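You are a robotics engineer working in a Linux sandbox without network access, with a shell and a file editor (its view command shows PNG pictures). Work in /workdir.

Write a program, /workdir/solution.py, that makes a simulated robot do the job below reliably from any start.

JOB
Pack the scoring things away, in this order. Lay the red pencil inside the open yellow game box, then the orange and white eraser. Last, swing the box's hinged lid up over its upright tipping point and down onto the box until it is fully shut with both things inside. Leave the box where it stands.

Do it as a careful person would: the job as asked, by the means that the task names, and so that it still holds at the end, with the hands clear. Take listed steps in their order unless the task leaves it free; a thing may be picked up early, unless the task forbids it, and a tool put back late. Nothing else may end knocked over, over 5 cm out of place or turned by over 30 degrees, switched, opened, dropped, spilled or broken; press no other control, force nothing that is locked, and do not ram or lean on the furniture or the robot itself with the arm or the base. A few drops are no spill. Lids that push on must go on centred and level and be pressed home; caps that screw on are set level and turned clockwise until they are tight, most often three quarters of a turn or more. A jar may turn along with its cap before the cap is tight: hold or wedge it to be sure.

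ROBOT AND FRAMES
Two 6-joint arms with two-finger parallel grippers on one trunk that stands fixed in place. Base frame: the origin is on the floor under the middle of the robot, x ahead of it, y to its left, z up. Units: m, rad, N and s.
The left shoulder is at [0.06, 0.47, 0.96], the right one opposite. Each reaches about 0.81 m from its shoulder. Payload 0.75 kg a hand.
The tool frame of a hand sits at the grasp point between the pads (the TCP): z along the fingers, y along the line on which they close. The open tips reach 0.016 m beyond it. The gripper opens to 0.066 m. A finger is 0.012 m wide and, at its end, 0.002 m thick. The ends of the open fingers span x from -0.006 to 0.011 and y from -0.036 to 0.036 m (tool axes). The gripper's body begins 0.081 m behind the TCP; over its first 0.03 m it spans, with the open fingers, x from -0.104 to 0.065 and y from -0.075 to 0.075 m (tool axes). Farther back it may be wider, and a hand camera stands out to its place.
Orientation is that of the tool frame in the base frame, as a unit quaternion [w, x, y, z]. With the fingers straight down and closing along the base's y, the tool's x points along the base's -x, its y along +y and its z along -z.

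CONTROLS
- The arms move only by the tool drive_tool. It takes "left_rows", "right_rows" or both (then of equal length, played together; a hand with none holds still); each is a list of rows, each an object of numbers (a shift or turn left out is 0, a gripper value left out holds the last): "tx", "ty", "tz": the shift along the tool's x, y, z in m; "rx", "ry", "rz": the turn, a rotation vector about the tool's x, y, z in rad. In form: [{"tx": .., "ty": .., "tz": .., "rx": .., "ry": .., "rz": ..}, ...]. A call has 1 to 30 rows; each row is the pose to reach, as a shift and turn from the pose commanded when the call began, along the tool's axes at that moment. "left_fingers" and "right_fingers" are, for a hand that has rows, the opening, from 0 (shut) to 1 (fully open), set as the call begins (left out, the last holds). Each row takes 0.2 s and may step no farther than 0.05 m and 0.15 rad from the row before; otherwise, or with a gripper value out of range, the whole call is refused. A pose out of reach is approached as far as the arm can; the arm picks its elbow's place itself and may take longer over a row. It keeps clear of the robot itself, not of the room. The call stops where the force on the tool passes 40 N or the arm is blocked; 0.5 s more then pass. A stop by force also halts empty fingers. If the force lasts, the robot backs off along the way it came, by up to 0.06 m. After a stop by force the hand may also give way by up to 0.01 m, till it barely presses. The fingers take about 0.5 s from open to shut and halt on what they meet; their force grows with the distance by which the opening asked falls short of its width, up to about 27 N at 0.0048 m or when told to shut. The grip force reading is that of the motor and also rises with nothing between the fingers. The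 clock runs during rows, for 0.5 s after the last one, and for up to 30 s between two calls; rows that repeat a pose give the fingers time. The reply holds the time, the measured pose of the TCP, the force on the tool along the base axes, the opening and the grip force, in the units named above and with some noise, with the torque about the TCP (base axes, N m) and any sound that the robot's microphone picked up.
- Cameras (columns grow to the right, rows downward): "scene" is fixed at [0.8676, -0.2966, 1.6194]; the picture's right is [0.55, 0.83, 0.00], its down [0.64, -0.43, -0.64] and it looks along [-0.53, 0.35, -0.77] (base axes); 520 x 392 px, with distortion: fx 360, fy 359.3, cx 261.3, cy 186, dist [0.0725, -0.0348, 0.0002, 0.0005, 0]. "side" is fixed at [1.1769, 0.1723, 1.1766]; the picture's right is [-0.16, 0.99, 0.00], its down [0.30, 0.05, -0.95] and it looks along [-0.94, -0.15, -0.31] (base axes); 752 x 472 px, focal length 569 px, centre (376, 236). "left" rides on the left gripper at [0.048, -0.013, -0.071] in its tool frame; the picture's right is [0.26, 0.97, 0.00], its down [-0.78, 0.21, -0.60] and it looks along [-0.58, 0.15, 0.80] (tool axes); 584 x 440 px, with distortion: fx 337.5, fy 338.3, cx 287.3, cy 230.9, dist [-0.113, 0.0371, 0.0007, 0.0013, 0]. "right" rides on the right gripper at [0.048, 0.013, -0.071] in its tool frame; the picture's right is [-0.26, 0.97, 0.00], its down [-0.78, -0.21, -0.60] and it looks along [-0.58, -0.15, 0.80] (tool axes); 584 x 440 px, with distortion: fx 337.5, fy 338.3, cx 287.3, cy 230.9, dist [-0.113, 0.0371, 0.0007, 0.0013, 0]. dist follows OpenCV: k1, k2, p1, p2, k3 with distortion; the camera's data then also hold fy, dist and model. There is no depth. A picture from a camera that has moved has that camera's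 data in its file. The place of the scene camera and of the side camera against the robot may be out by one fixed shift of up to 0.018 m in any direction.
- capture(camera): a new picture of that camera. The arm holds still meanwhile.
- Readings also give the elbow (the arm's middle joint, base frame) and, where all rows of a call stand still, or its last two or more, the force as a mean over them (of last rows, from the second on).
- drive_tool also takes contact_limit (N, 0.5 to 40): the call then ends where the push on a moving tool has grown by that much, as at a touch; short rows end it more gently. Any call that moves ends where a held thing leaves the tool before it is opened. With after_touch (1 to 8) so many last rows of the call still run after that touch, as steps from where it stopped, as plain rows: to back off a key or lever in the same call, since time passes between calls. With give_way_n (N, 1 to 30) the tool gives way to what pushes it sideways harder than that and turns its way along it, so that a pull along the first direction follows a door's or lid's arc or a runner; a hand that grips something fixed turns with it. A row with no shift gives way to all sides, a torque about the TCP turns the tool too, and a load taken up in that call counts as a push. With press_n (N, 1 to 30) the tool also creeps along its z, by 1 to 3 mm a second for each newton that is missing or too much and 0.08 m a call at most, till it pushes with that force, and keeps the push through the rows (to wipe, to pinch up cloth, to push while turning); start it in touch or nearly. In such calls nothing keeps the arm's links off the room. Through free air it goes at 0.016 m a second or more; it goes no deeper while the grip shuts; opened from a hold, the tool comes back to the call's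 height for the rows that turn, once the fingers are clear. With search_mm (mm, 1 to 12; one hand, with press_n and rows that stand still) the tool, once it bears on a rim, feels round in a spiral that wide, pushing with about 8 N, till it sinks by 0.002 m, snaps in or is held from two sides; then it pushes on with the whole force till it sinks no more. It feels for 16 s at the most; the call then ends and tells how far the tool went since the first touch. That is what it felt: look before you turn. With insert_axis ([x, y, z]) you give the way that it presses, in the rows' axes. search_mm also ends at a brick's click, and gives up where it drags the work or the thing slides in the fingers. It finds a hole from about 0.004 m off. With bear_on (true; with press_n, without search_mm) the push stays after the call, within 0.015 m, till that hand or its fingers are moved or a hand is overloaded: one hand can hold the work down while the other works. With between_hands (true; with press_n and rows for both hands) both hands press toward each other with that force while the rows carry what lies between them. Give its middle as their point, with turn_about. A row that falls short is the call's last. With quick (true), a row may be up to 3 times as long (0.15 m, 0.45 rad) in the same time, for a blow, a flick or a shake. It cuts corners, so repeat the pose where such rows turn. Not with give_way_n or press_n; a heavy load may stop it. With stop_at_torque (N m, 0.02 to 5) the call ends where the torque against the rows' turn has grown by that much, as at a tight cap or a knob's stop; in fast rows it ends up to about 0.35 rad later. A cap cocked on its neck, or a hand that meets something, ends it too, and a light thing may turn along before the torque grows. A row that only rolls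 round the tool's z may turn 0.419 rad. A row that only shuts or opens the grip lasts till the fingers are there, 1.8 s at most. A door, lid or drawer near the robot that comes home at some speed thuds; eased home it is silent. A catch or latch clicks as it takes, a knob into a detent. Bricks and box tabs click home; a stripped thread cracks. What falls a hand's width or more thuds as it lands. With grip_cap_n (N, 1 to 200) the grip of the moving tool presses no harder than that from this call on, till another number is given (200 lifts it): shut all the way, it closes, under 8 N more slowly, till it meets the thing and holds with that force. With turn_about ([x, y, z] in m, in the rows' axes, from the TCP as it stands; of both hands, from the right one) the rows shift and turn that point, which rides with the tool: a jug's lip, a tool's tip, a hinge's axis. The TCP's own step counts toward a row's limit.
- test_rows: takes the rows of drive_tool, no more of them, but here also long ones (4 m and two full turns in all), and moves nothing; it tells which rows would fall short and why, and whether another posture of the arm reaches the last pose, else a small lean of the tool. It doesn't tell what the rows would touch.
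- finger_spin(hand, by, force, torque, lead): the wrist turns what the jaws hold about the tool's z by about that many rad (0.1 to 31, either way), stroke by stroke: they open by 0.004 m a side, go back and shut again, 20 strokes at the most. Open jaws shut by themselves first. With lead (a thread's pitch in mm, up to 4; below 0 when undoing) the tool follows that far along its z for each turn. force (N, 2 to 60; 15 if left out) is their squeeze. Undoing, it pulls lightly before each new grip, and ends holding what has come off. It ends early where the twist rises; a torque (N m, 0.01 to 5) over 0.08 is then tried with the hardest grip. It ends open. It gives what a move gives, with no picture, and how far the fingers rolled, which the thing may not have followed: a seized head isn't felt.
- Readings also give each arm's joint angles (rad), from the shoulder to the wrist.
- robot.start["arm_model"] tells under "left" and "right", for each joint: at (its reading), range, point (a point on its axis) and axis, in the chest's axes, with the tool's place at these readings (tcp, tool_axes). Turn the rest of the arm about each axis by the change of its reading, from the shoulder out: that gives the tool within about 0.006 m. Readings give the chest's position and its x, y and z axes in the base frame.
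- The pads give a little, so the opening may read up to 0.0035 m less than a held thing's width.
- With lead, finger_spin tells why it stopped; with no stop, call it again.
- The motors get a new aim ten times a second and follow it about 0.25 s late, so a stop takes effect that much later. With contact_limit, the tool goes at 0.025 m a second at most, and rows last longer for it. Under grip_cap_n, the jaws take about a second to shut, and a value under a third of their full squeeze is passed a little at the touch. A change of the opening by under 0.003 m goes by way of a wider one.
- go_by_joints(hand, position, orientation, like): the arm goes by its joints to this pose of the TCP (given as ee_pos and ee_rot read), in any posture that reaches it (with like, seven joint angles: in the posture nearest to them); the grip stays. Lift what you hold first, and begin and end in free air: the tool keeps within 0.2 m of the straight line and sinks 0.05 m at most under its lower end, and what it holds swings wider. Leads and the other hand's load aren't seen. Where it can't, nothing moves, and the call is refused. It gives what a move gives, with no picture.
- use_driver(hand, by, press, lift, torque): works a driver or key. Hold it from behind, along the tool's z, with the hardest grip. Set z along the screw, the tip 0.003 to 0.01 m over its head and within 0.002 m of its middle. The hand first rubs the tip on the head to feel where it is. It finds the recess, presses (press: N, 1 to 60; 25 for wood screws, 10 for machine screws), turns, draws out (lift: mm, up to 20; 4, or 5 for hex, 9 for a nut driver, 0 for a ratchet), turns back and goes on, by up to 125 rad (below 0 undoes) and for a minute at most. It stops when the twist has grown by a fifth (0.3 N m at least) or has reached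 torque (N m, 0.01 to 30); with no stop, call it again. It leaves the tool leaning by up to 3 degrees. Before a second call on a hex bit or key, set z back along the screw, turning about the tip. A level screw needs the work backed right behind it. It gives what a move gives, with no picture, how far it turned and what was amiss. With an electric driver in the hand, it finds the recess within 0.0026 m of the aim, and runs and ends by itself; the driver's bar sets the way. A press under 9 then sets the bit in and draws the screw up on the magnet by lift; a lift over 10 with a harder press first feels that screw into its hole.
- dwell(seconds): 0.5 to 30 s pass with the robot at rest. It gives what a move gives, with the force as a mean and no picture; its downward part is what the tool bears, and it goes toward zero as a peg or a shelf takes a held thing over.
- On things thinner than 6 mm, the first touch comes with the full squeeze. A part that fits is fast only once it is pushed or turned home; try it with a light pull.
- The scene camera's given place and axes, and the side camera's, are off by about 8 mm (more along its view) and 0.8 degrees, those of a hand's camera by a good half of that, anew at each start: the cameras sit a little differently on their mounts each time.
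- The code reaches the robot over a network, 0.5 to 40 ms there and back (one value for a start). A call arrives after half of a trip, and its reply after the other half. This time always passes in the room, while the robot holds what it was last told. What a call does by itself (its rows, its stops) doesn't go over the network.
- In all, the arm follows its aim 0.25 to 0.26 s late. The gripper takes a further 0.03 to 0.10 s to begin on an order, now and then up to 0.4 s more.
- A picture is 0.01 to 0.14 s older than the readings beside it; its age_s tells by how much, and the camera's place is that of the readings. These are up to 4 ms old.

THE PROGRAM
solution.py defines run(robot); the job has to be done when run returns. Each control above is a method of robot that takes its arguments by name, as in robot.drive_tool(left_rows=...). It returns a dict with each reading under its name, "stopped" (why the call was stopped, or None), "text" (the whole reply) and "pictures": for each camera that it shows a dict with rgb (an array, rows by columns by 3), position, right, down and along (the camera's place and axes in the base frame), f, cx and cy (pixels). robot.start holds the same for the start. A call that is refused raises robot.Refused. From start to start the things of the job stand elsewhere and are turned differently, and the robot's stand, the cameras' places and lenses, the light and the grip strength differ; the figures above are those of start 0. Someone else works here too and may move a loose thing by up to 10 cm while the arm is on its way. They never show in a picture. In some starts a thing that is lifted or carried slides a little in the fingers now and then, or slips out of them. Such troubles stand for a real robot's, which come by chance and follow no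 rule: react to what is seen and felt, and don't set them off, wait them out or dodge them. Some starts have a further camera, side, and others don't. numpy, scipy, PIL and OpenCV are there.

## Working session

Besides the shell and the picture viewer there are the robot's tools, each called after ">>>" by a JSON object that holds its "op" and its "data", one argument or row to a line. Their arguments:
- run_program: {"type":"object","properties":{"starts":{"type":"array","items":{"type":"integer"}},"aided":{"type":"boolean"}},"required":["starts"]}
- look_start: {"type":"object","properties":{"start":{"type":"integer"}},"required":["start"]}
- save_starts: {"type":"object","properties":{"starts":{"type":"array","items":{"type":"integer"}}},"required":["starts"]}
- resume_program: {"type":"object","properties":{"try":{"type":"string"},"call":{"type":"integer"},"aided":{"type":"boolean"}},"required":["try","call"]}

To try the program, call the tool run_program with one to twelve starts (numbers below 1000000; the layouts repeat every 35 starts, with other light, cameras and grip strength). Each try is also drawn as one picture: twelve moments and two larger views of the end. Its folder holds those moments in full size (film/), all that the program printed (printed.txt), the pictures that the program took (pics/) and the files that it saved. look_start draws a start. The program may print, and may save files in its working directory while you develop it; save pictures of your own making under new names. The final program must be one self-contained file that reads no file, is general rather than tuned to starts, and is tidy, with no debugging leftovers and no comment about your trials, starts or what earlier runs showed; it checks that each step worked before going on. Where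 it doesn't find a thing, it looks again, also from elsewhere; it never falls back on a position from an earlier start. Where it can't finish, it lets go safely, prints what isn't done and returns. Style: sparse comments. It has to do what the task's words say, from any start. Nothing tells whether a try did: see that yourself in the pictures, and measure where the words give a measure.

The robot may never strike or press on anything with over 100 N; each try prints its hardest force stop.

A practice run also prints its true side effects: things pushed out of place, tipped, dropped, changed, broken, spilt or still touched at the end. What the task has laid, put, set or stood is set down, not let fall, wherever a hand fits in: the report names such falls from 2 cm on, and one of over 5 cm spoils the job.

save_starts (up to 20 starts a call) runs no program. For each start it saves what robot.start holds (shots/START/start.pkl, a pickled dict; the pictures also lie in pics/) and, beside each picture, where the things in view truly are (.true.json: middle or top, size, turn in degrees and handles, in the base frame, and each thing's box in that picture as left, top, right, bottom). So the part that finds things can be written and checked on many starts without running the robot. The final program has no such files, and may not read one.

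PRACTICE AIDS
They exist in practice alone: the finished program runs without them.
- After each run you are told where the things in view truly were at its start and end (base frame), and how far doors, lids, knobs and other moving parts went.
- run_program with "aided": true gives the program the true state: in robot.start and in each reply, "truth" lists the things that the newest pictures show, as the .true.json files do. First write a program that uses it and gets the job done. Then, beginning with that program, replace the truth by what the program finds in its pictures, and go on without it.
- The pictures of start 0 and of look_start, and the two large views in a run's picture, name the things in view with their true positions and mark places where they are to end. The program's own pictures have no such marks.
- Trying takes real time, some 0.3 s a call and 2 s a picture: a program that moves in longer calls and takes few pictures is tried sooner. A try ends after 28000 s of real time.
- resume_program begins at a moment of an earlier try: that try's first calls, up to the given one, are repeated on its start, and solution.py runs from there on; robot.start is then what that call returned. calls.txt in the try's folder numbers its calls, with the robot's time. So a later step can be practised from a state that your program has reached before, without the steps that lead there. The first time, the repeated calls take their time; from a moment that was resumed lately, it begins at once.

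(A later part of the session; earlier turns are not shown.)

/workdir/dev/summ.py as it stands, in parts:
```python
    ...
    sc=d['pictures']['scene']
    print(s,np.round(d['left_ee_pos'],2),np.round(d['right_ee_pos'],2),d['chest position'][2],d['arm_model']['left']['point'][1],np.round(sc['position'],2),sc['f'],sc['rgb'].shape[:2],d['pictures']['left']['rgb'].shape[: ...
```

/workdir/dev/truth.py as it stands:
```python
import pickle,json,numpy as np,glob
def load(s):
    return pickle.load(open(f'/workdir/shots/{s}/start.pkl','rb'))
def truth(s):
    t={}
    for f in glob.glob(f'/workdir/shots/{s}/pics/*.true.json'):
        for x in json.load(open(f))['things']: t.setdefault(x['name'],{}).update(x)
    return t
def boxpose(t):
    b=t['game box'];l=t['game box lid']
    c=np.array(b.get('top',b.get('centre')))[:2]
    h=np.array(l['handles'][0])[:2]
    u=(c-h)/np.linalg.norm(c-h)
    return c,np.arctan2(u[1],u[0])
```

View /workdir/dev/lay.png

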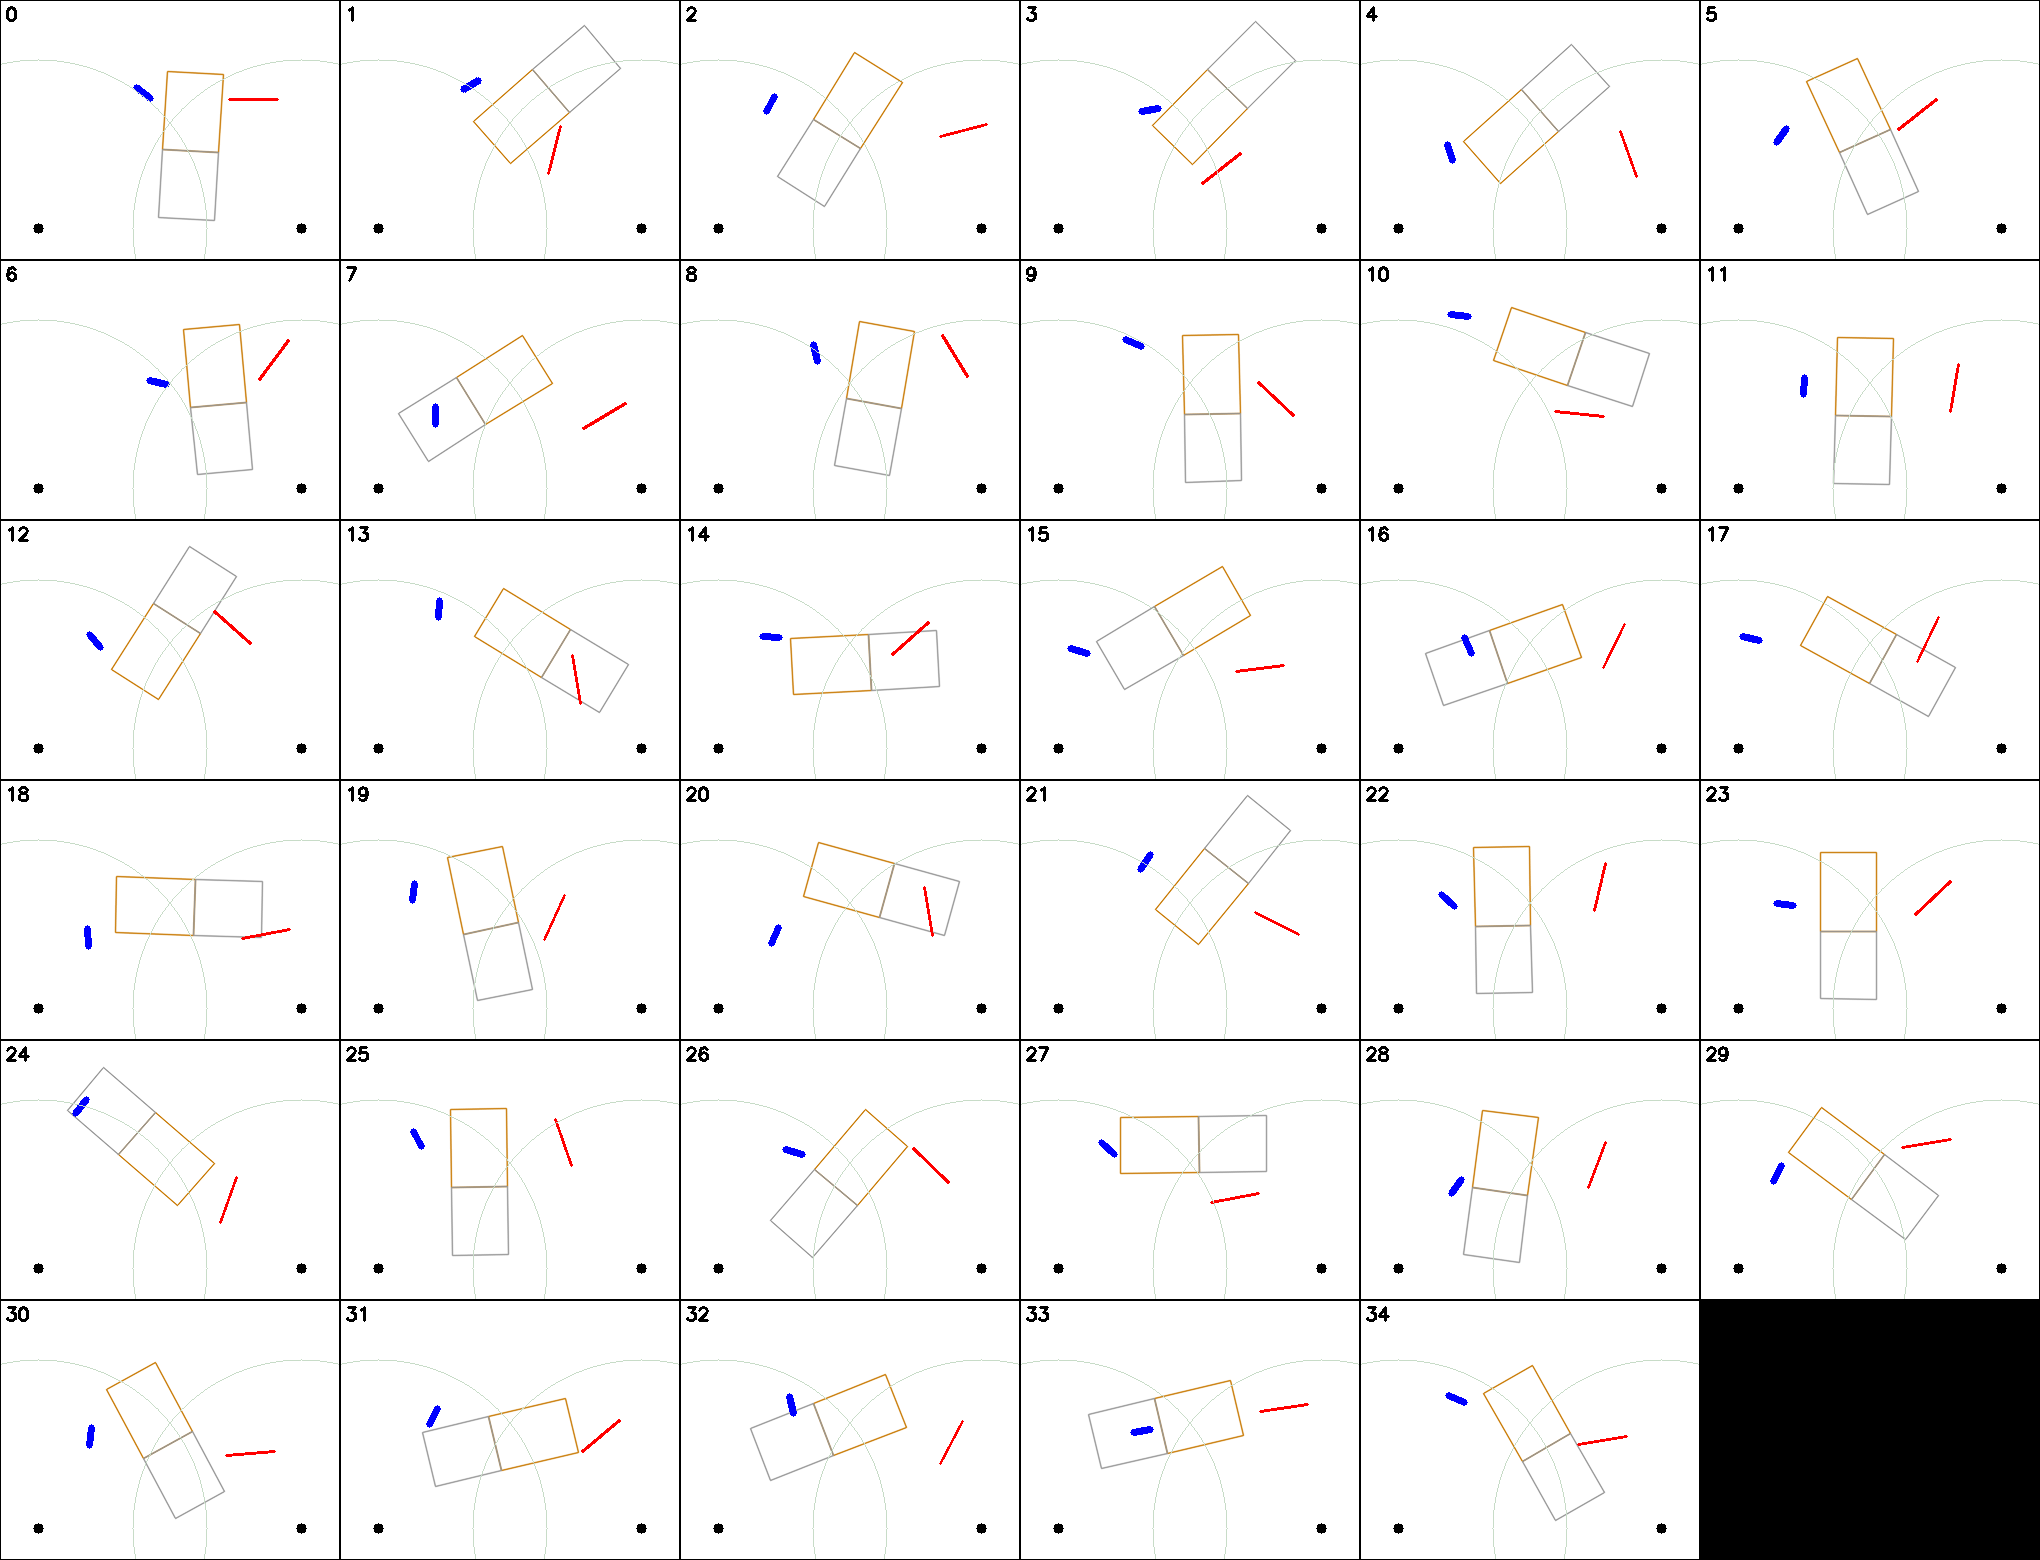

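View /workdir/dev/z.png

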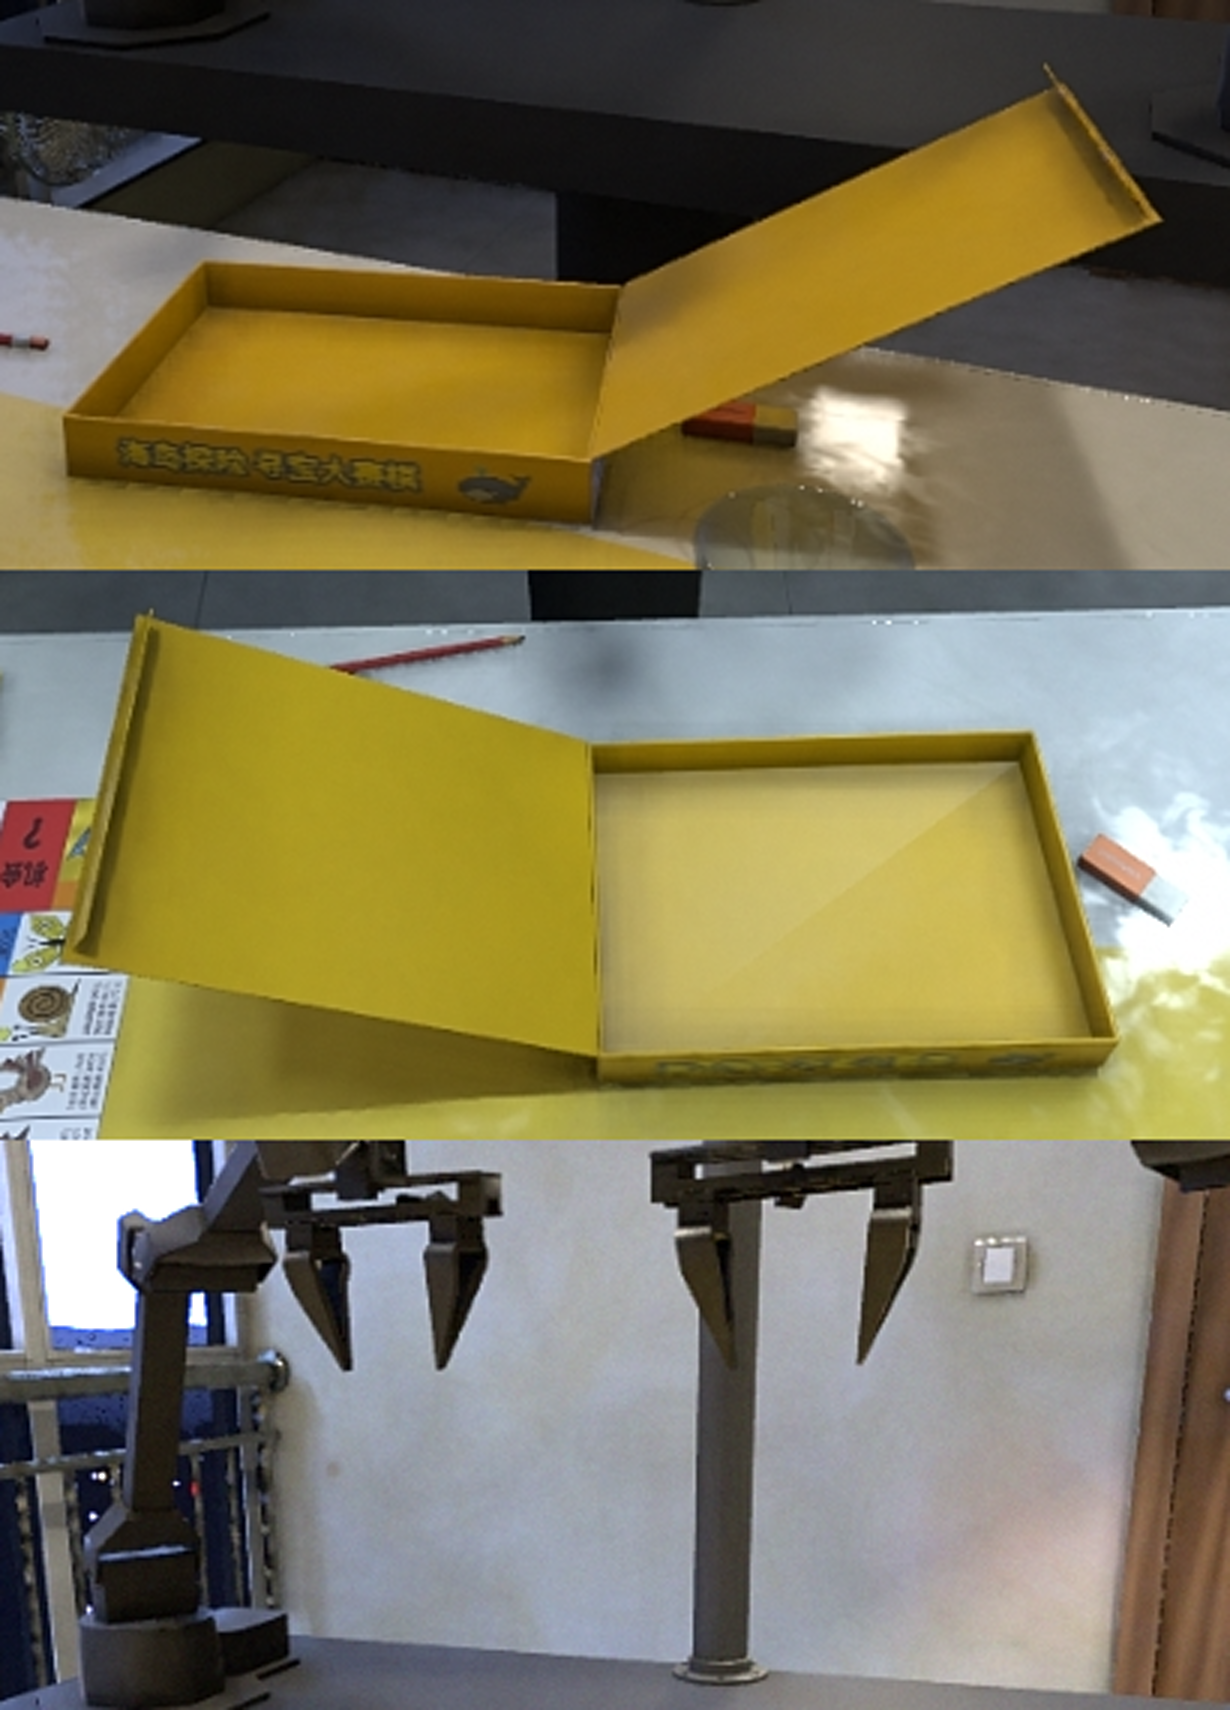

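```bash
cd /workdir; mkdir -p src; cat > src/a_kin.py <<'E'
import numpy as np
import cv2
from scipy.spatial.transform import Rotation

UP = np.array([0.0, 0.0, 1.0])
UPPER, FORE, HAND_LEN, CRANK = 0.3058, 0.3, 0.1998, 0.196
TOOL_AT_ZERO = np.array([[0.0, 0, 1], [0, 1, 0], [-1, 0, 0]])


def unit(v):
    v = np.asarray(v, float)
    return v / np.maximum(np.linalg.norm(v, axis=-1, keepdims=True), 1e-12)


def wrap(a):
    return (a + np.pi) % (2 * np.pi) - np.pi


def rot(vec):
    return Rotation.from_rotvec(vec).as_matrix()


def rotvec(R):
    return Rotation.from_matrix(R).as_rotvec()


def axis_rot(axis, a):
    a = np.asarray(a, float)
    i, j = (axis + 1) % 3, (axis + 2) % 3
    R = np.zeros(a.shape + (3, 3))
    R[..., axis, axis] = 1
    R[..., i, i] = R[..., j, j] = np.cos(a)
    R[..., j, i] = np.sin(a)
    R[..., i, j] = -np.sin(a)
    return R


def pose(R, p):
    R, p = np.asarray(R, float), np.asarray(p, float)
    T = np.zeros(np.broadcast_shapes(R.shape[:-2], p.shape[:-1]) + (4, 4))
    T[..., :3, :3], T[..., :3, 3], T[..., 3, 3] = R, p, 1
    return T


def inv(T):
    Rt = np.swapaxes(T[..., :3, :3], -1, -2)
    return pose(Rt, -(Rt @ T[..., :3, 3:])[..., 0])


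def apply(T, pts):
    return np.asarray(pts, float) @ np.swapaxes(T[..., :3, :3], -1, -2) + (
        T[..., None, :3, 3] if T.ndim > 2 else T[:3, 3])


def shifted(T, d):
    return pose(T[..., :3, :3], T[..., :3, 3] + d)


def between(A, B, s):
    turn = rotvec(A[:3, :3].T @ B[:3, :3])
    s = np.asarray(s, float)[..., None]
    return pose(A[:3, :3] @ rot(s * turn), A[:3, 3] + s * (B[:3, 3] - A[:3, 3]))


def gap(A, B):
    return np.linalg.norm(A[:3, 3] - B[:3, 3]), np.linalg.norm(rotvec(A[:3, :3].T @ B[:3, :3]))


class Chain:
    """Kinematics of one arm. Joints: waist, shoulder, elbow, roll, pitch, roll."""

    REAL = [0, 1, 3, 4, 5, 6]

    def __init__(self, start, side):
        model = start["arm_model"][side]
        self.shoulder = np.add(start["chest position"], model["point"][1])
        mirror = np.sign(model["axis"][0][2])
        self.sign = np.array([mirror, 1, 1, mirror, 1, mirror])
        self.low, self.high = np.array(model["range"])[self.REAL].T

    def from_reading(self, angles):
        return np.array(angles)[self.REAL] * self.sign

    def to_reading(self, q):
        return [float(a) for a in np.insert(q * self.sign, 2, 0.0)]

    def links(self, q):
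        """Tool pose, elbow and wrist."""
        yaw = axis_rot(2, q[..., 0])
        elbow = self.shoulder + UPPER * (yaw @ axis_rot(1, q[..., 1] + CRANK))[..., 2]
        fore = yaw @ axis_rot(1, q[..., 1] + q[..., 2] - np.pi / 2)
        wrist = elbow + FORE * fore[..., 0]
        R = fore @ axis_rot(0, q[..., 3]) @ axis_rot(1, q[..., 4]) @ axis_rot(0, q[..., 5]) @ TOOL_AT_ZERO
        return pose(R, wrist + HAND_LEN * R[..., 2]), elbow, wrist

    def fk(self, q):
        return self.links(q)[0]

    def ik(self, T, flip=False):
        """Elbow-up joints for a pose, and how far they stay within reach and range (below 0: not)."""
        w = T[..., :3, 3] - HAND_LEN * T[..., :3, 2] - self.shoulder
        r, d = np.hypot(w[..., 0], w[..., 1]), np.linalg.norm(w, axis=-1)
        bend = np.arccos(np.clip((d * d - UPPER ** 2 - FORE ** 2) / (2 * UPPER * FORE), -1, 1))
        q0 = np.arctan2(w[..., 1], w[..., 0])
        q1 = np.arctan2(r, w[..., 2]) - np.arctan2(FORE * np.sin(bend), UPPER + FORE * np.cos(bend)) - CRANK
        q2 = bend + CRANK
        fore = axis_rot(2, q0) @ axis_rot(1, q1 + q2 - np.pi / 2)
        M = np.swapaxes(fore, -1, -2) @ T[..., :3, :3] @ TOOL_AT_ZERO.T
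        s = np.where(flip, -1.0, 1.0)
        q3 = np.arctan2(s * M[..., 1, 0], -s * M[..., 2, 0])
        q4 = s * np.arccos(np.clip(M[..., 0, 0], -1, 1))
        q5 = np.arctan2(s * M[..., 0, 1], s * M[..., 0, 2])
        q = np.stack([q0, q1, q2, q3, q4, q5], -1)
        room = np.minimum(q - self.low, self.high - q).min(-1)
        return q, np.minimum(room, 10 * (UPPER + FORE - d))
E
cat > dev/t_kin.py <<'E'
import sys; sys.path.insert(0,'dev'); sys.path.insert(0,'src')
from truth import *
from a_kin import *
for s in (0,1,6,7):
    d=load(s)
    for side in('left','right'):
        c=Chain(d,side); q=c.from_reading(d[side+'_joint angles']); T=c.fk(q)
        w,x,y,z=d[side+'_ee_rot']; Tr=pose(Rotation.from_quat([x,y,z,w]).as_matrix(),d[side+'_ee_pos'])
        print(np.round(gap(T,Tr),4),np.round(c.ik(Tr)[0]-q,3),c.ik(Tr)[1].round(2), gap(c.fk(c.ik(Tr,True)[0]),Tr))
        p=d['pictures'][side]; C=pose(np.stack([p['right'],p['down'],p['along']],1),p['position'])
        print((inv(Tr)@C)[:3].round(4).tolist())
E
python3 dev/t_kin.py
cat > dev/devlib.py <<'E'
import pickle, time, os, sys
class Dev:
    def __init__(s, robot):
        s.r=robot; s.last=dict(robot.start); s.ch={k:Chain(robot.start,k) for k in('left','right')}
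        s.cmd={k:s.read(k) for k in('left','right')}; s.log=[]
    def read(s,k):
        w,x,y,z=s.last[k+'_ee_rot']; return pose(Rotation.from_quat([x,y,z,w]).as_matrix(),s.last[k+'_ee_pos'])
    def upd(s,r):
        s.last.update(r)
        if r.get('stopped'): print('STOPPED',r['stopped'])
        return r
    def joints(s,k,T,flip=False,like=None):
        q,room=s.ch[k].ik(T,flip)
        x,y,z,w=Rotation.from_matrix(T[:3,:3]).as_quat()
        r=s.upd(s.r.go_by_joints(hand=k,position=T[:3,3].tolist(),orientation=[w,x,y,z],like=s.ch[k].to_reading(q)))
        s.cmd[k]=T; return r
    def path(s,k,Ts,step=0.02,ang=0.1,fingers=None,hold=0,**kw):
        L=[];A=s.cmd[k]
        for B in Ts:
            d,a=gap(A,B); n=max(1,int(np.ceil(max(d/step,a/ang))))
            L+=list(between(A,B,np.arange(1,n+1)/n)); A=B
        L+=[L[-1]]*hold
        for i in range(0,len(L),30):
            rows=[]
            for T in L[i:i+30]:
                D=inv(s.cmd[k])@T; v=np.r_[D[:3,3],rotvec(D[:3,:3])]
                rows.append(dict(zip(('tx','ty','tz','rx','ry','rz'),map(float,v))))
            a={k+'_rows':rows}
            if fingers is not None: a[k+'_fingers']=fingers
            r=s.upd(s.r.drive_tool(**a,**kw)); s.cmd[k]=L[i:i+30][-1]
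        return r
    def cap(s,cam,tag=None):
        r=s.upd(s.r.capture(camera=cam))
        e={k:v for k,v in s.last.items() if k not in('pictures','arm_model')}
        e['pic']=r['pictures'][cam]; e['cam']=cam; e['tag']=tag; e['cmd']=dict(s.cmd); s.log.append(e)
        return r
    def save(s): pickle.dump({'start':dict(s.r.start),'log':s.log},open('log.pkl','wb'))
def frame(z,y,p):
    z=unit(z); y=unit(np.asarray(y,float)-np.dot(y,z)*z); return pose(np.stack([np.cross(y,z),y,z],1),p)
def thing(r,name):
    out={}
    for t in r['truth'] if isinstance(r['truth'],list) else r['truth']['things']:
        if t['name']==name: out.update(t)
    return out
E
cat > dev/e1.py <<'E'
def run(robot):
    print(os.getcwd(), os.listdir('.'), os.cpu_count())
    print(robot.start.keys()); print(robot.start['truth'])
    D=Dev(robot)
    # left hand posed for portraits, the right camera looks at it
    Tr=frame([0.0,1,-0.0],[-1,0,0],[0.4,-0.15,1.15])
    camR=inv(D.read('right'))@pose(np.stack([robot.start['pictures']['right'][k] for k in('right','down','along')],1),robot.start['pictures']['right']['position'])
    C=pose(np.stack([[1,0,0],[0,0,-1],[0,1,0]],1),[0.42,-0.12,1.12])
    best=None
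    for a in np.arange(0,6.28,np.pi/2):
        T=C@pose(axis_rot(2,a),[0,0,0])@inv(camR); q,room=D.ch['right'].ik(T); print(a,q.round(2),room)
        if best is None or room-0.1*abs(q[3])>best[0]: best=(room-0.1*abs(q[3]),T)
    t=time.time(); r=D.joints('right',best[1]); print(r['text'],time.time()-t)
    for a in (0,45,90,135,180,-45,-90):
        T=frame([0,0,-1],axis_rot(2,np.radians(a-30))@[0,1,0],[0.42,0.2,1.02])
        if D.ch['left'].ik(T)[1]<0: print('skip',a); continue
        r=D.joints('left',T); print(a,r['text'])
        t=time.time(); r=D.cap('right',a); print(time.time()-t, r.keys())
    r=D.path('left',[D.cmd['left']],fingers=0,hold=4); print(r['text'],r.keys(),r['pictures'].keys())
    D.cap('right','shut');D.cap('left','shut');D.cap('side','shut')
    D.save()
E
cat src/a_kin.py dev/devlib.py dev/e1.py > solution.py
```

```text
[0.0006 0.0015] [ 0.001 -0.     0.002 -0.    -0.003  0.   ] 0.3 (np.float64(0.0), np.float64(2.491514911390395e-16))
[[0.2575, -0.776, -0.5757, 0.0483], [0.9662, 0.2067, 0.1536, -0.0138], [-0.0001, -0.5958, 0.8032, -0.0708]]
[0.0004 0.0011] [ 0.001 -0.001  0.001 -0.    -0.    -0.   ] 0.27 (np.float64(6.206335383118183e-17), np.float64(2.522669821560048e-16))
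[[-0.2554, -0.7756, -0.5772, 0.0494], [0.9668, -0.2047, -0.1524, 0.0125], [-0.0, -0.5971, 0.8022, -0.0712]]
[0.0007 0.001 ] [-0.001  0.003 -0.005 -0.001  0.002 -0.001] 0.13 (np.float64(2.665835984225005e-16), np.float64(3.9014584819908355e-16))
[[0.255, -0.7753, -0.5777, 0.0482], [0.967, 0.2054, 0.1514, -0.0115], [0.0012, -0.5972, 0.8021, -0.0705]]
[0.0005 0.0017] [ 0.001  0.001 -0.002 -0.    -0.001 -0.   ] 0.25 (np.float64(1.2412670766236366e-16), np.float64(2.1314636448935874e-16))
[[-0.2566, -0.7757, -0.5767, 0.0468], [0.9664, -0.2053, -0.154, 0.0128], [0.0012, -0.5969, 0.8023, -0.0715]]
[0.0001 0.0026] [ 0.    -0.001  0.001  0.    -0.002 -0.001] 0.23 (np.float64(1.2412670766236366e-16), np.float64(3.5911736895188133e-16))
[[0.256, -0.776, -0.5764, 0.0488], [0.9667, 0.2055, 0.1526, -0.0128], [0.0, -0.5963, 0.8029, -0.0711]]
[0.0005 0.0031] [-0.001 -0.001  0.    -0.001 -0.001  0.001] 0.22 (np.float64(2.2887833992611187e-16), np.float64(1.584666338013405e-16))
[[-0.2565, -0.7763, -0.5758, 0.0483], [0.9666, -0.2053, -0.1538, 0.0136], [0.0012, -0.5959, 0.803, -0.0712]]
[0.0006 0.001 ] [-0.001 -0.001  0.    -0.     0.001 -0.   ] 0.14 (np.float64(2.3551386880256624e-16), np.float64(2.9475608704481177e-16))
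[[0.2563, -0.7757, -0.5766, 0.0473], [0.9666, 0.2066, 0.1517, -0.0121], [0.0015, -0.5962, 0.8028, -0.0705]]
[0.0005 0.0009] [-0.     0.001  0.001  0.    -0.001  0.   ] 0.3 (np.float64(2.220446049250313e-16), np.float64(2.315400544174927e-16))
[[-0.257, -0.7758, -0.5763, 0.047], [0.9664, -0.2048, -0.1554, 0.012], [0.0026, -0.5968, 0.8023, -0.0714]]
```

>>> {"op": "run_program", "data": {
  "starts": [0],
  "aided": true
}}

```text
start 0: the program ran to its end; ended at 18 s after 19 calls; force stops 0; side effects: none; picture: runs/003_start0/film.png
truly, at the start (base frame, m): pencil middle [0.521, -0.299, 0.744], turned -90.0 degrees; game box top [0.475, -0.082, 0.743], turned 87.0 degrees; eraser middle [0.543, 0.094, 0.746], turned -127.0 degrees; game box lid middle [0.209, -0.066, 0.85], turned to 150.0 degrees (shut 0.0, open 150.0)
truly, at the end (base frame, m): pencil middle [0.521, -0.299, 0.744], turned -90.0 degrees; game box top [0.475, -0.082, 0.743], turned 87.0 degrees; eraser middle [0.543, 0.094, 0.746], turned -127.0 degrees; game box lid middle [0.209, -0.066, 0.85], turned to 150.0 degrees (shut 0.0, open 150.0); tumbler middle [0.68, 0.3, 0.786], turned -90.0 degrees; game box middle [0.475, -0.082, 0.758], turned 87.0 degrees
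truly, parts that move: game box lid turns from 0 (shut) to 150 (open) degrees: 150 at the start, 150 to 150 on the way, 150 at the end
rce: [-2.5, -2.6, 1.8]
right_torque: [-0.17, 0.06, 0.13]
right_opening: 0.0659
right_grasp_force: 0.0
right_joint angles: [0.66, 0.344, 0.0, 1.19, 0.785, 1.1, -1.351]
right_elbow: [0.1857, -0.3726, 1.2224]
chest position: [0.0001, 0.0, 0.9602]
chest axes: [[1.0, 0.0, 0.0], [0.0, 1.0, 0.0], [0.0, 0.0, 1.0]]
1.350907802581787 dict_keys(['stopped', 'text', 'taken', 'truth', 'pictures'])
-90 time_s: 16.3
left_ee_pos: [0.4199, 0.2007, 1.0138]
left_ee_rot: [-0.008, 0.864, 0.503, -0.002]
left_ft_force: [0.7, 0.2, 3.4]
left_torque: [0.15, 0.31, 0.06]
left_opening: 0.0659
left_grasp_force: 0.1
left_joint angles: [0.644, 0.328, 0.0, 1.283, -0.002, 1.548, -1.443]
left_elbow: [0.1864, 0.3768, 1.2261]
right_ee_pos: [0.4196, -0.0322, 1.1103]
right_ee_rot: [-0.345, 0.711, -0.549, -0.273]
right_ft_force: [-2.7, -1.0, 2.4]
right_torque: [-0.2, 0.02, 0.1]
right_opening: 0.0659
right_grasp_force: 0.0
right_joint angles: [0.66, 0.346, 0.0, 1.19, 0.785, 1.1, -1.351]
right_elbow: [0.1861, -0.3747, 1.2213]
chest position: [0.0001, 0.0, 0.9602]
chest axes: [[1.0, 0.0, 0.0], [0.0, 1.0, 0.0], [0.0, 0.0, 1.0]]
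1.350982666015625 dict_keys(['stopped', 'text', 'taken', 'truth', 'pictures'])
time_s: 18.2
left_ee_pos: [0.4201, 0.2004, 1.0134]
left_ee_rot: [-0.008, 0.866, 0.501, -0.002]
left_ft_force: [-1.2, 0.9, 2.4]
left_mean force: [-0.49, 0.68, 1.98]
left_torque: [0.09, 0.24, -0.02]
left_opening: 0.0
left_grasp_force: 19.0
left_joint angles: [0.644, 0.328, 0.0, 1.283, -0.002, 1.546, -1.45]
left_elbow: [0.1864, 0.3768, 1.2261]
right_ee_pos: [0.4197, -0.0322, 1.1101]
right_ee_rot: [-0.345, 0.71, -0.55, -0.273]
right_ft_force: [-2.8, -2.1, 1.9]
right_mean force: [-2.5, -1.99, 1.31]
right_torque: [-0.13, 0.07, 0.09]
right_opening: 0.0659
right_grasp_force: 0.0
right_joint angles: [0.658, 0.346, 0.0, 1.19, 0.785, 1.1, -1.351]
right_elbow: [0.1861, -0.3747, 1.2213]
left joints allow a turn about the tool's z of: [1.571, -4.363]
chest position: [0.0001, 0.0, 0.9602]
chest axes: [[1.0, 0.0, 0.0], [0.0, 1.0, 0.0], [0.0, 0.0, 1.0]] dict_keys(['stopped', 'text', 'time_s', 'left_ee_pos', 'left_ee_rot', 'left_ft_force', 'left_mean force', 'left_torque', 'left_opening', 'left_grasp_force', 'left_joint angles', 'left_elbow', 'right_ee_pos', 'right_ee_rot', 'right_ft_force', 'right_mean force', 'right_torque', 'right_opening', 'right_grasp_force', 'right_joint angles', 'right_elbow', "left joints allow a turn about the tool's z of", 'chest position', 'chest axes', 'truth', 'pictures']) dict_keys([])
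```

```bash
cd /workdir; ls runs runs/003_start0 runs/003_start0/*/; head -c 1500 runs/003_start0/printed.txt; cat runs/003_start0/calls.txt | cut -c1-150; python3 - <<'E'
import pickle,cv2,numpy as np
L=pickle.load(open('/workdir/runs/003_start0/log.pkl','rb'))['log']
ims=[cv2.resize((255*(e['pic']['rgb'][:,:,::-1]/255.)**0.55).astype(np.uint8),(584,440)) for e in L]
print([e['tag'] for e in L])
ims=ims[:9]
cv2.imwrite('/workdir/dev/z.png',np.vstack([np.hstack(ims[i:i+3]) for i in range(0,9,3)]))
E
```

```text
runs:
003_start0

runs/003_start0:
calls.txt
film
film.png
log.pkl
pics
printed.txt
solution.py

runs/003_start0/film/:
00_0s.png
01_0s.png
02_5s.png
03_5s.png
04_5s.png
05_13s.png
06_13s.png
07_18s.png
08_18s.png
09_18s.png
10_18s.png
11_18s.png

runs/003_start0/pics/:
000_left.json
000_left.png
000_right.json
000_right.png
000_scene.json
000_scene.png
000_side.json
000_side.png
003_right.json
003_right.png
006_right.json
006_right.png
008_right.json
008_right.png
010_right.json
010_right.png
013_right.json
013_right.png
015_right.json
015_right.png
017_right.json
017_right.png
020_right.json
020_right.png
021_left.json
021_left.png
022_side.json
022_side.png
/workdir/runs/003_start0 ['.link', 'solution.py', 'printed.txt', 'pics'] 2
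dict_keys(['stopped', 'text', 'time_s', 'left_ee_pos', 'left_ee_rot', 'left_ft_force', 'left_torque', 'left_opening', 'left_grasp_force', 'left_joint angles', 'left_elbow', 'right_ee_pos', 'right_ee_rot', 'right_ft_force', 'right_torque', 'right_opening', 'right_grasp_force', 'right_joint angles', 'right_elbow', 'chest position', 'chest axes', 'truth', 'pictures', 'arm_model'])
[{'name': 'pencil', 'centre': [0.521, -0.299, 0.744], 'size': [0.172, 0.008, 0.008], 'yaw': -90.0, 'tilt': 0, 'foot_top_z': [0.74, 0.748]}, {'name': 'game box', 'top': [0.475, -0.082, 0.743], 'size': [0.188, 0.268], 'yaw': 87.0}, {'name': 'eraser', 'centre': [0.543, 0.094, 0.746], 'size': [0.062, 0.022, 0.012], 'yaw': -127.0, 'tilt': 0, 'foot_top_z': [0.74, 0.752]}, {'name': 'game box lid', 'centre': [0.209, -0.066, 0.85], 'handles': [[0.094, -0.059, 0.916]], 'moves': 'turns', 'axis': [-0.06, -1.0, 0.0], 'pivot': [0.335, -0.073, 0.777], 'now': 150.0, 'shut_open': [0.0, 150.0]}]
0.0 [0.66 0.57 1.63 2.45 1.53 0.44] 0.6024610129817018
1.5707963267948966 [0.85 0.13 1.89 2.96 0.46 1.47] 0.09077481172082047
3.141592653589793 [ 0.66  0.33  1.19  0.8   1.09 -1.36] 0.7380149862926288
4.71238898038469 [ 0.53  0.78  0.84  1.57  1.68 -0.3 ] 0.3073859642528398
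time_s: 2.4
left_ee_pos: [0.3005, 0.4705, 1.158]
left_ee_rot: [-0.003, 0.0, 1.0, 0.0]
left_ft_force: [-0.7, 1.2, -1.2]
left_torque: [-0.1, 0.03, -0.03]
left_opening: 0.0659
left_grasp_1 2.4 s go_by_joints
2 3.9 s go_by_joints
3 3.9 s capture
4 5.2 s go_by_joints
5 5.2 s capture
6 6.5 s go_by_joints
7 6.5 s capture
8 7.8 s go_by_joints
9 7.8 s capture
10 12.5 s go_by_joints
11 12.5 s capture
12 15.0 s go_by_joints
13 15.0 s capture
14 16.3 s go_by_joints
15 16.3 s capture
16 18.2 s drive_tool
17 18.2 s capture
18 18.2 s capture
19 18.3 s capture
[0, 45, 90, 135, 180, -45, -90, 'shut', 'shut', 'shut']
```

View /workdir/dev/z.png

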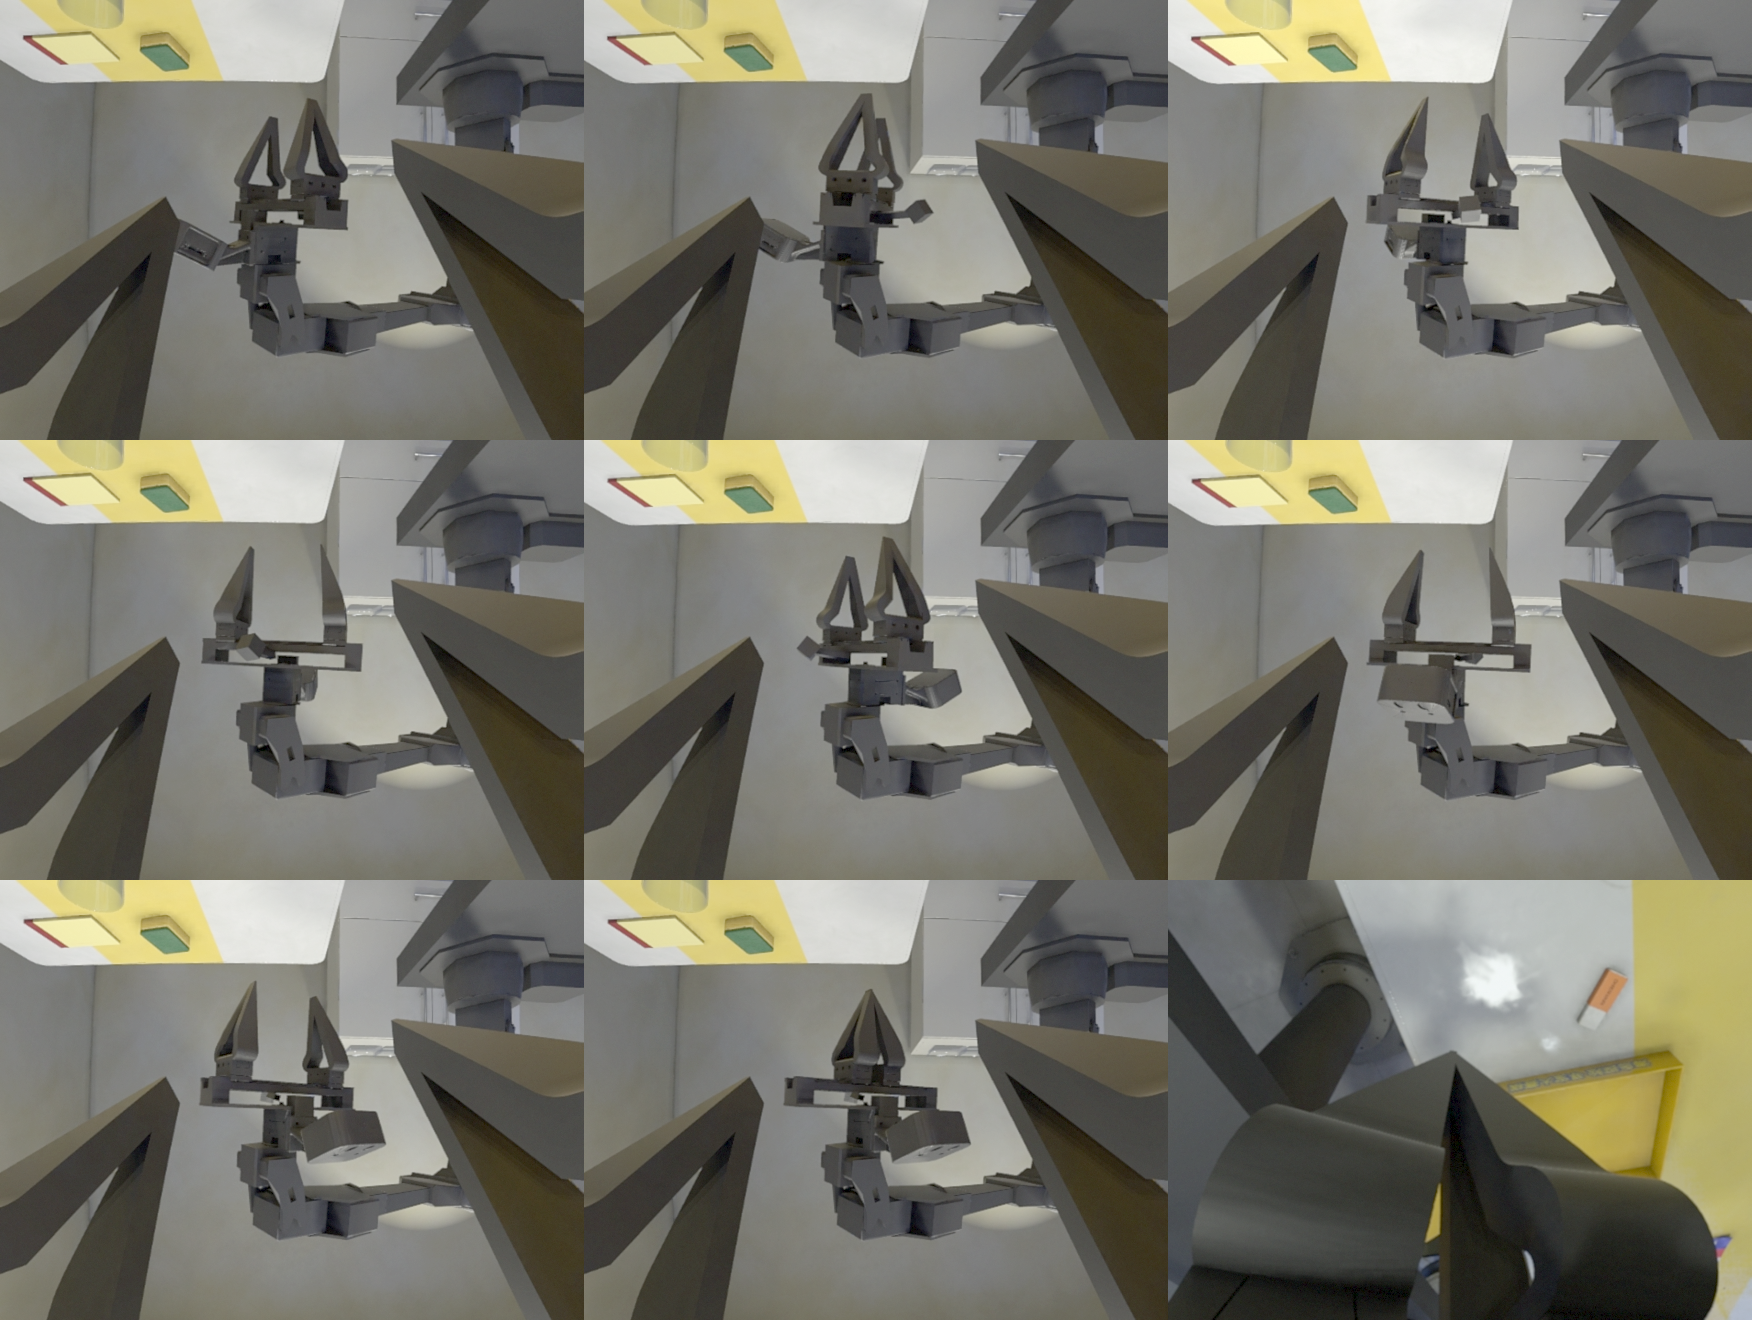

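```bash
cd /workdir; cat > src/b_cam.py <<'E'


class View:
    """A picture with its lens and its camera's pose."""

    def __init__(self, pic):
        self.rgb = pic["rgb"]
        self.h, self.w = self.rgb.shape[:2]
        self.f = np.array([pic["f"], pic.get("fy", pic["f"])])
        self.c = np.array([pic["cx"], pic["cy"]])
        self.dist = np.array(pic.get("dist", np.zeros(5)), float)
        axes = np.stack([pic["right"], pic["down"], pic["along"]], 1)
        self.T = pose(Rotation.from_matrix(axes).as_matrix(), pic["position"])

    def project(self, pts, T=None):
        """Pixels of base-frame points, and whether each lies in the picture."""
        T = self.T if T is None else T
        p = (pts - T[:3, 3]) @ T[:3, :3]
        z = np.maximum(p[..., 2], 1e-3)
        x, y = p[..., 0] / z, p[..., 1] / z
        r2 = x * x + y * y
        near = r2 < 2.0
        r2 = np.minimum(r2, 2.0)
        k1, k2, p1, p2, k3 = self.dist
        k = 1 + r2 * (k1 + r2 * (k2 + r2 * k3))
        u = (x * k + 2 * p1 * x * y + p2 * (r2 + 2 * x * x)) * self.f[0] + self.c[0]
        v = (y * k + 2 * p2 * x * y + p1 * (r2 + 2 * y * y)) * self.f[1] + self.c[1]
        seen = near & (p[..., 2] > 0.01) & (u > 1) & (u < self.w - 2) & (v > 1) & (v < self.h - 2)
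        return np.stack([u, v], -1), seen

    def rays(self, px):
        K = np.array([[self.f[0], 0, self.c[0]], [0, self.f[1], self.c[1]], [0, 0, 1]])
        n = cv2.undistortPointsIter(np.asarray(px, float).reshape(-1, 1, 2), K, self.dist, None, None,
                                    (cv2.TERM_CRITERIA_COUNT, 20, 0)).reshape(-1, 2)
        return unit(np.c_[n, np.ones(len(n))]) @ self.T[:3, :3].T

    def on_plane(self, px, z):
        d = self.rays(px)
        return self.T[:3, 3] + d * ((z - self.T[2, 3]) / np.minimum(d[:, 2], -1e-3))[:, None]
E
cat > dev/hand_ov.py <<'E'
import pickle,itertools
exec(open('src/a_kin.py').read()+open('src/b_cam.py').read())
from scipy.optimize import least_squares
L=pickle.load(open('/workdir/runs/003_start0/log.pkl','rb'))['log']
def rd(e,k):
    w,x,y,z=e[k+'_ee_rot']; return pose(Rotation.from_quat([x,y,z,w]).as_matrix(),e[k+'_ee_pos'])
tips={0:[(272,118),(312,99)],2:[(258,97),(318,114)],3:[(251,107),(322,105)],4:[(266,117),(304,98)],5:[(253,110),(322,108)],6:[(253,102),(313,117)]}
# camera and hand corrections from tips + hand camera cube
cube={1:(334,212),2:(302,210),3:(250,206),4:(226,209)}
def model(x,i):
    v=View(L[i]['pic']); v.T=v.T@pose(rot(x[:3]),[0,0,0]); H=rd(L[i],'left'); H=pose(rot(x[3:6])@H[:3,:3]@axis_rot(2,x[9]),H[:3,3]+x[6:9]); return v,H
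def res(x):
    r=[]
    for i,t in tips.items():
        v,H=model(x,i); p=v.project(apply(H,[[0.0025,0.034,0.016],[0.0025,-0.034,0.016]]))[0]; p=p[np.argsort(p[:,0])]
        r+=list((p-t).ravel())
    for i,t in cube.items():
        v,H=model(x,i); r+=list(v.project(apply(H,[x[10:13]]))[0][0]-t)
    return np.r_[r,x[:6]/0.05,x[6:9]/0.005,x[9]/0.05,(x[10:13]-[0.054,-0.015,-0.079])/0.003]
s=least_squares(res,np.r_[np.zeros(10),0.054,-0.015,-0.079]); x=s.x; print(x.round(4),s.fun.round(1))
def box(lo,hi): return np.array(list(itertools.product(*zip(lo,hi))))
def parts(g):
    P=[]
    for s in(1,-1):
        f=np.array([[-0.0005,0,0.016],[0.0055,0,0.016],[-0.0005,0.002,0.016],[0.0055,0.002,0.016],[-0.019,0,-0.05],[0.022,0,-0.05],[-0.019,0.024,-0.05],[0.022,0.024,-0.05]])
        P.append((f+[0,g,0])*[1,s,1]); P.append((box([-0.017,0.003,-0.08],[0.02,0.024,-0.05])+[0,g,0])*[1,s,1])
    P+=[box([-0.022,-0.068,-0.1],[0.02,0.068,-0.079]),box([-0.026,-0.02,-0.135],[0.024,0.02,-0.1]),box([-0.105,-0.022,-0.135],[-0.055,0.022,-0.094]),box([0.042,-0.027,-0.091],[0.066,-0.003,-0.067]),box([-0.038,-0.038,-0.22],[0.038,0.038,-0.135])]
    return P
ims=[]
for i in (0,1,2,3,4,5):
    v,H=model(x,i); S=3
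    im=cv2.resize((255*(v.rgb[:,:,::-1]/255.)**0.5).astype(np.uint8),None,fx=S,fy=S,interpolation=cv2.INTER_CUBIC)
    for P in parts(0.033):
        p=(v.project(apply(H,P))[0]+0.5)*S-0.5
        cv2.polylines(im,[cv2.convexHull(p.astype(np.int32))],True,(0,255,0),1,cv2.LINE_AA)
    ims.append(im[80*S:370*S,165*S:385*S])
cv2.imwrite('dev/z.png',np.vstack([np.hstack(ims[:3]),np.hstack(ims[3:])]))
E
python3 dev/hand_ov.py
```

```text
[-0.0182  0.0061 -0.0337 -0.0275  0.0127 -0.0231 -0.0004 -0.0033  0.0005
  0.0226  0.0512 -0.0136 -0.0827] [-0.2 -1.8 -1.  -1.3 -1.4  1.  -1.5  0.7  0.9  0.9  0.1  1.3  0.7 -0.3
  1.2 -0.6  0.1  0.6  0.4  0.8  0.4 -0.8  0.5 -0.1  0.4 -0.4 -0.8 -1.
  0.8  1.3 -0.8 -0.2 -0.4  0.1 -0.7 -0.6  0.3 -0.5 -0.1 -0.7  0.1  0.5
 -0.9  0.5 -1.2]
```

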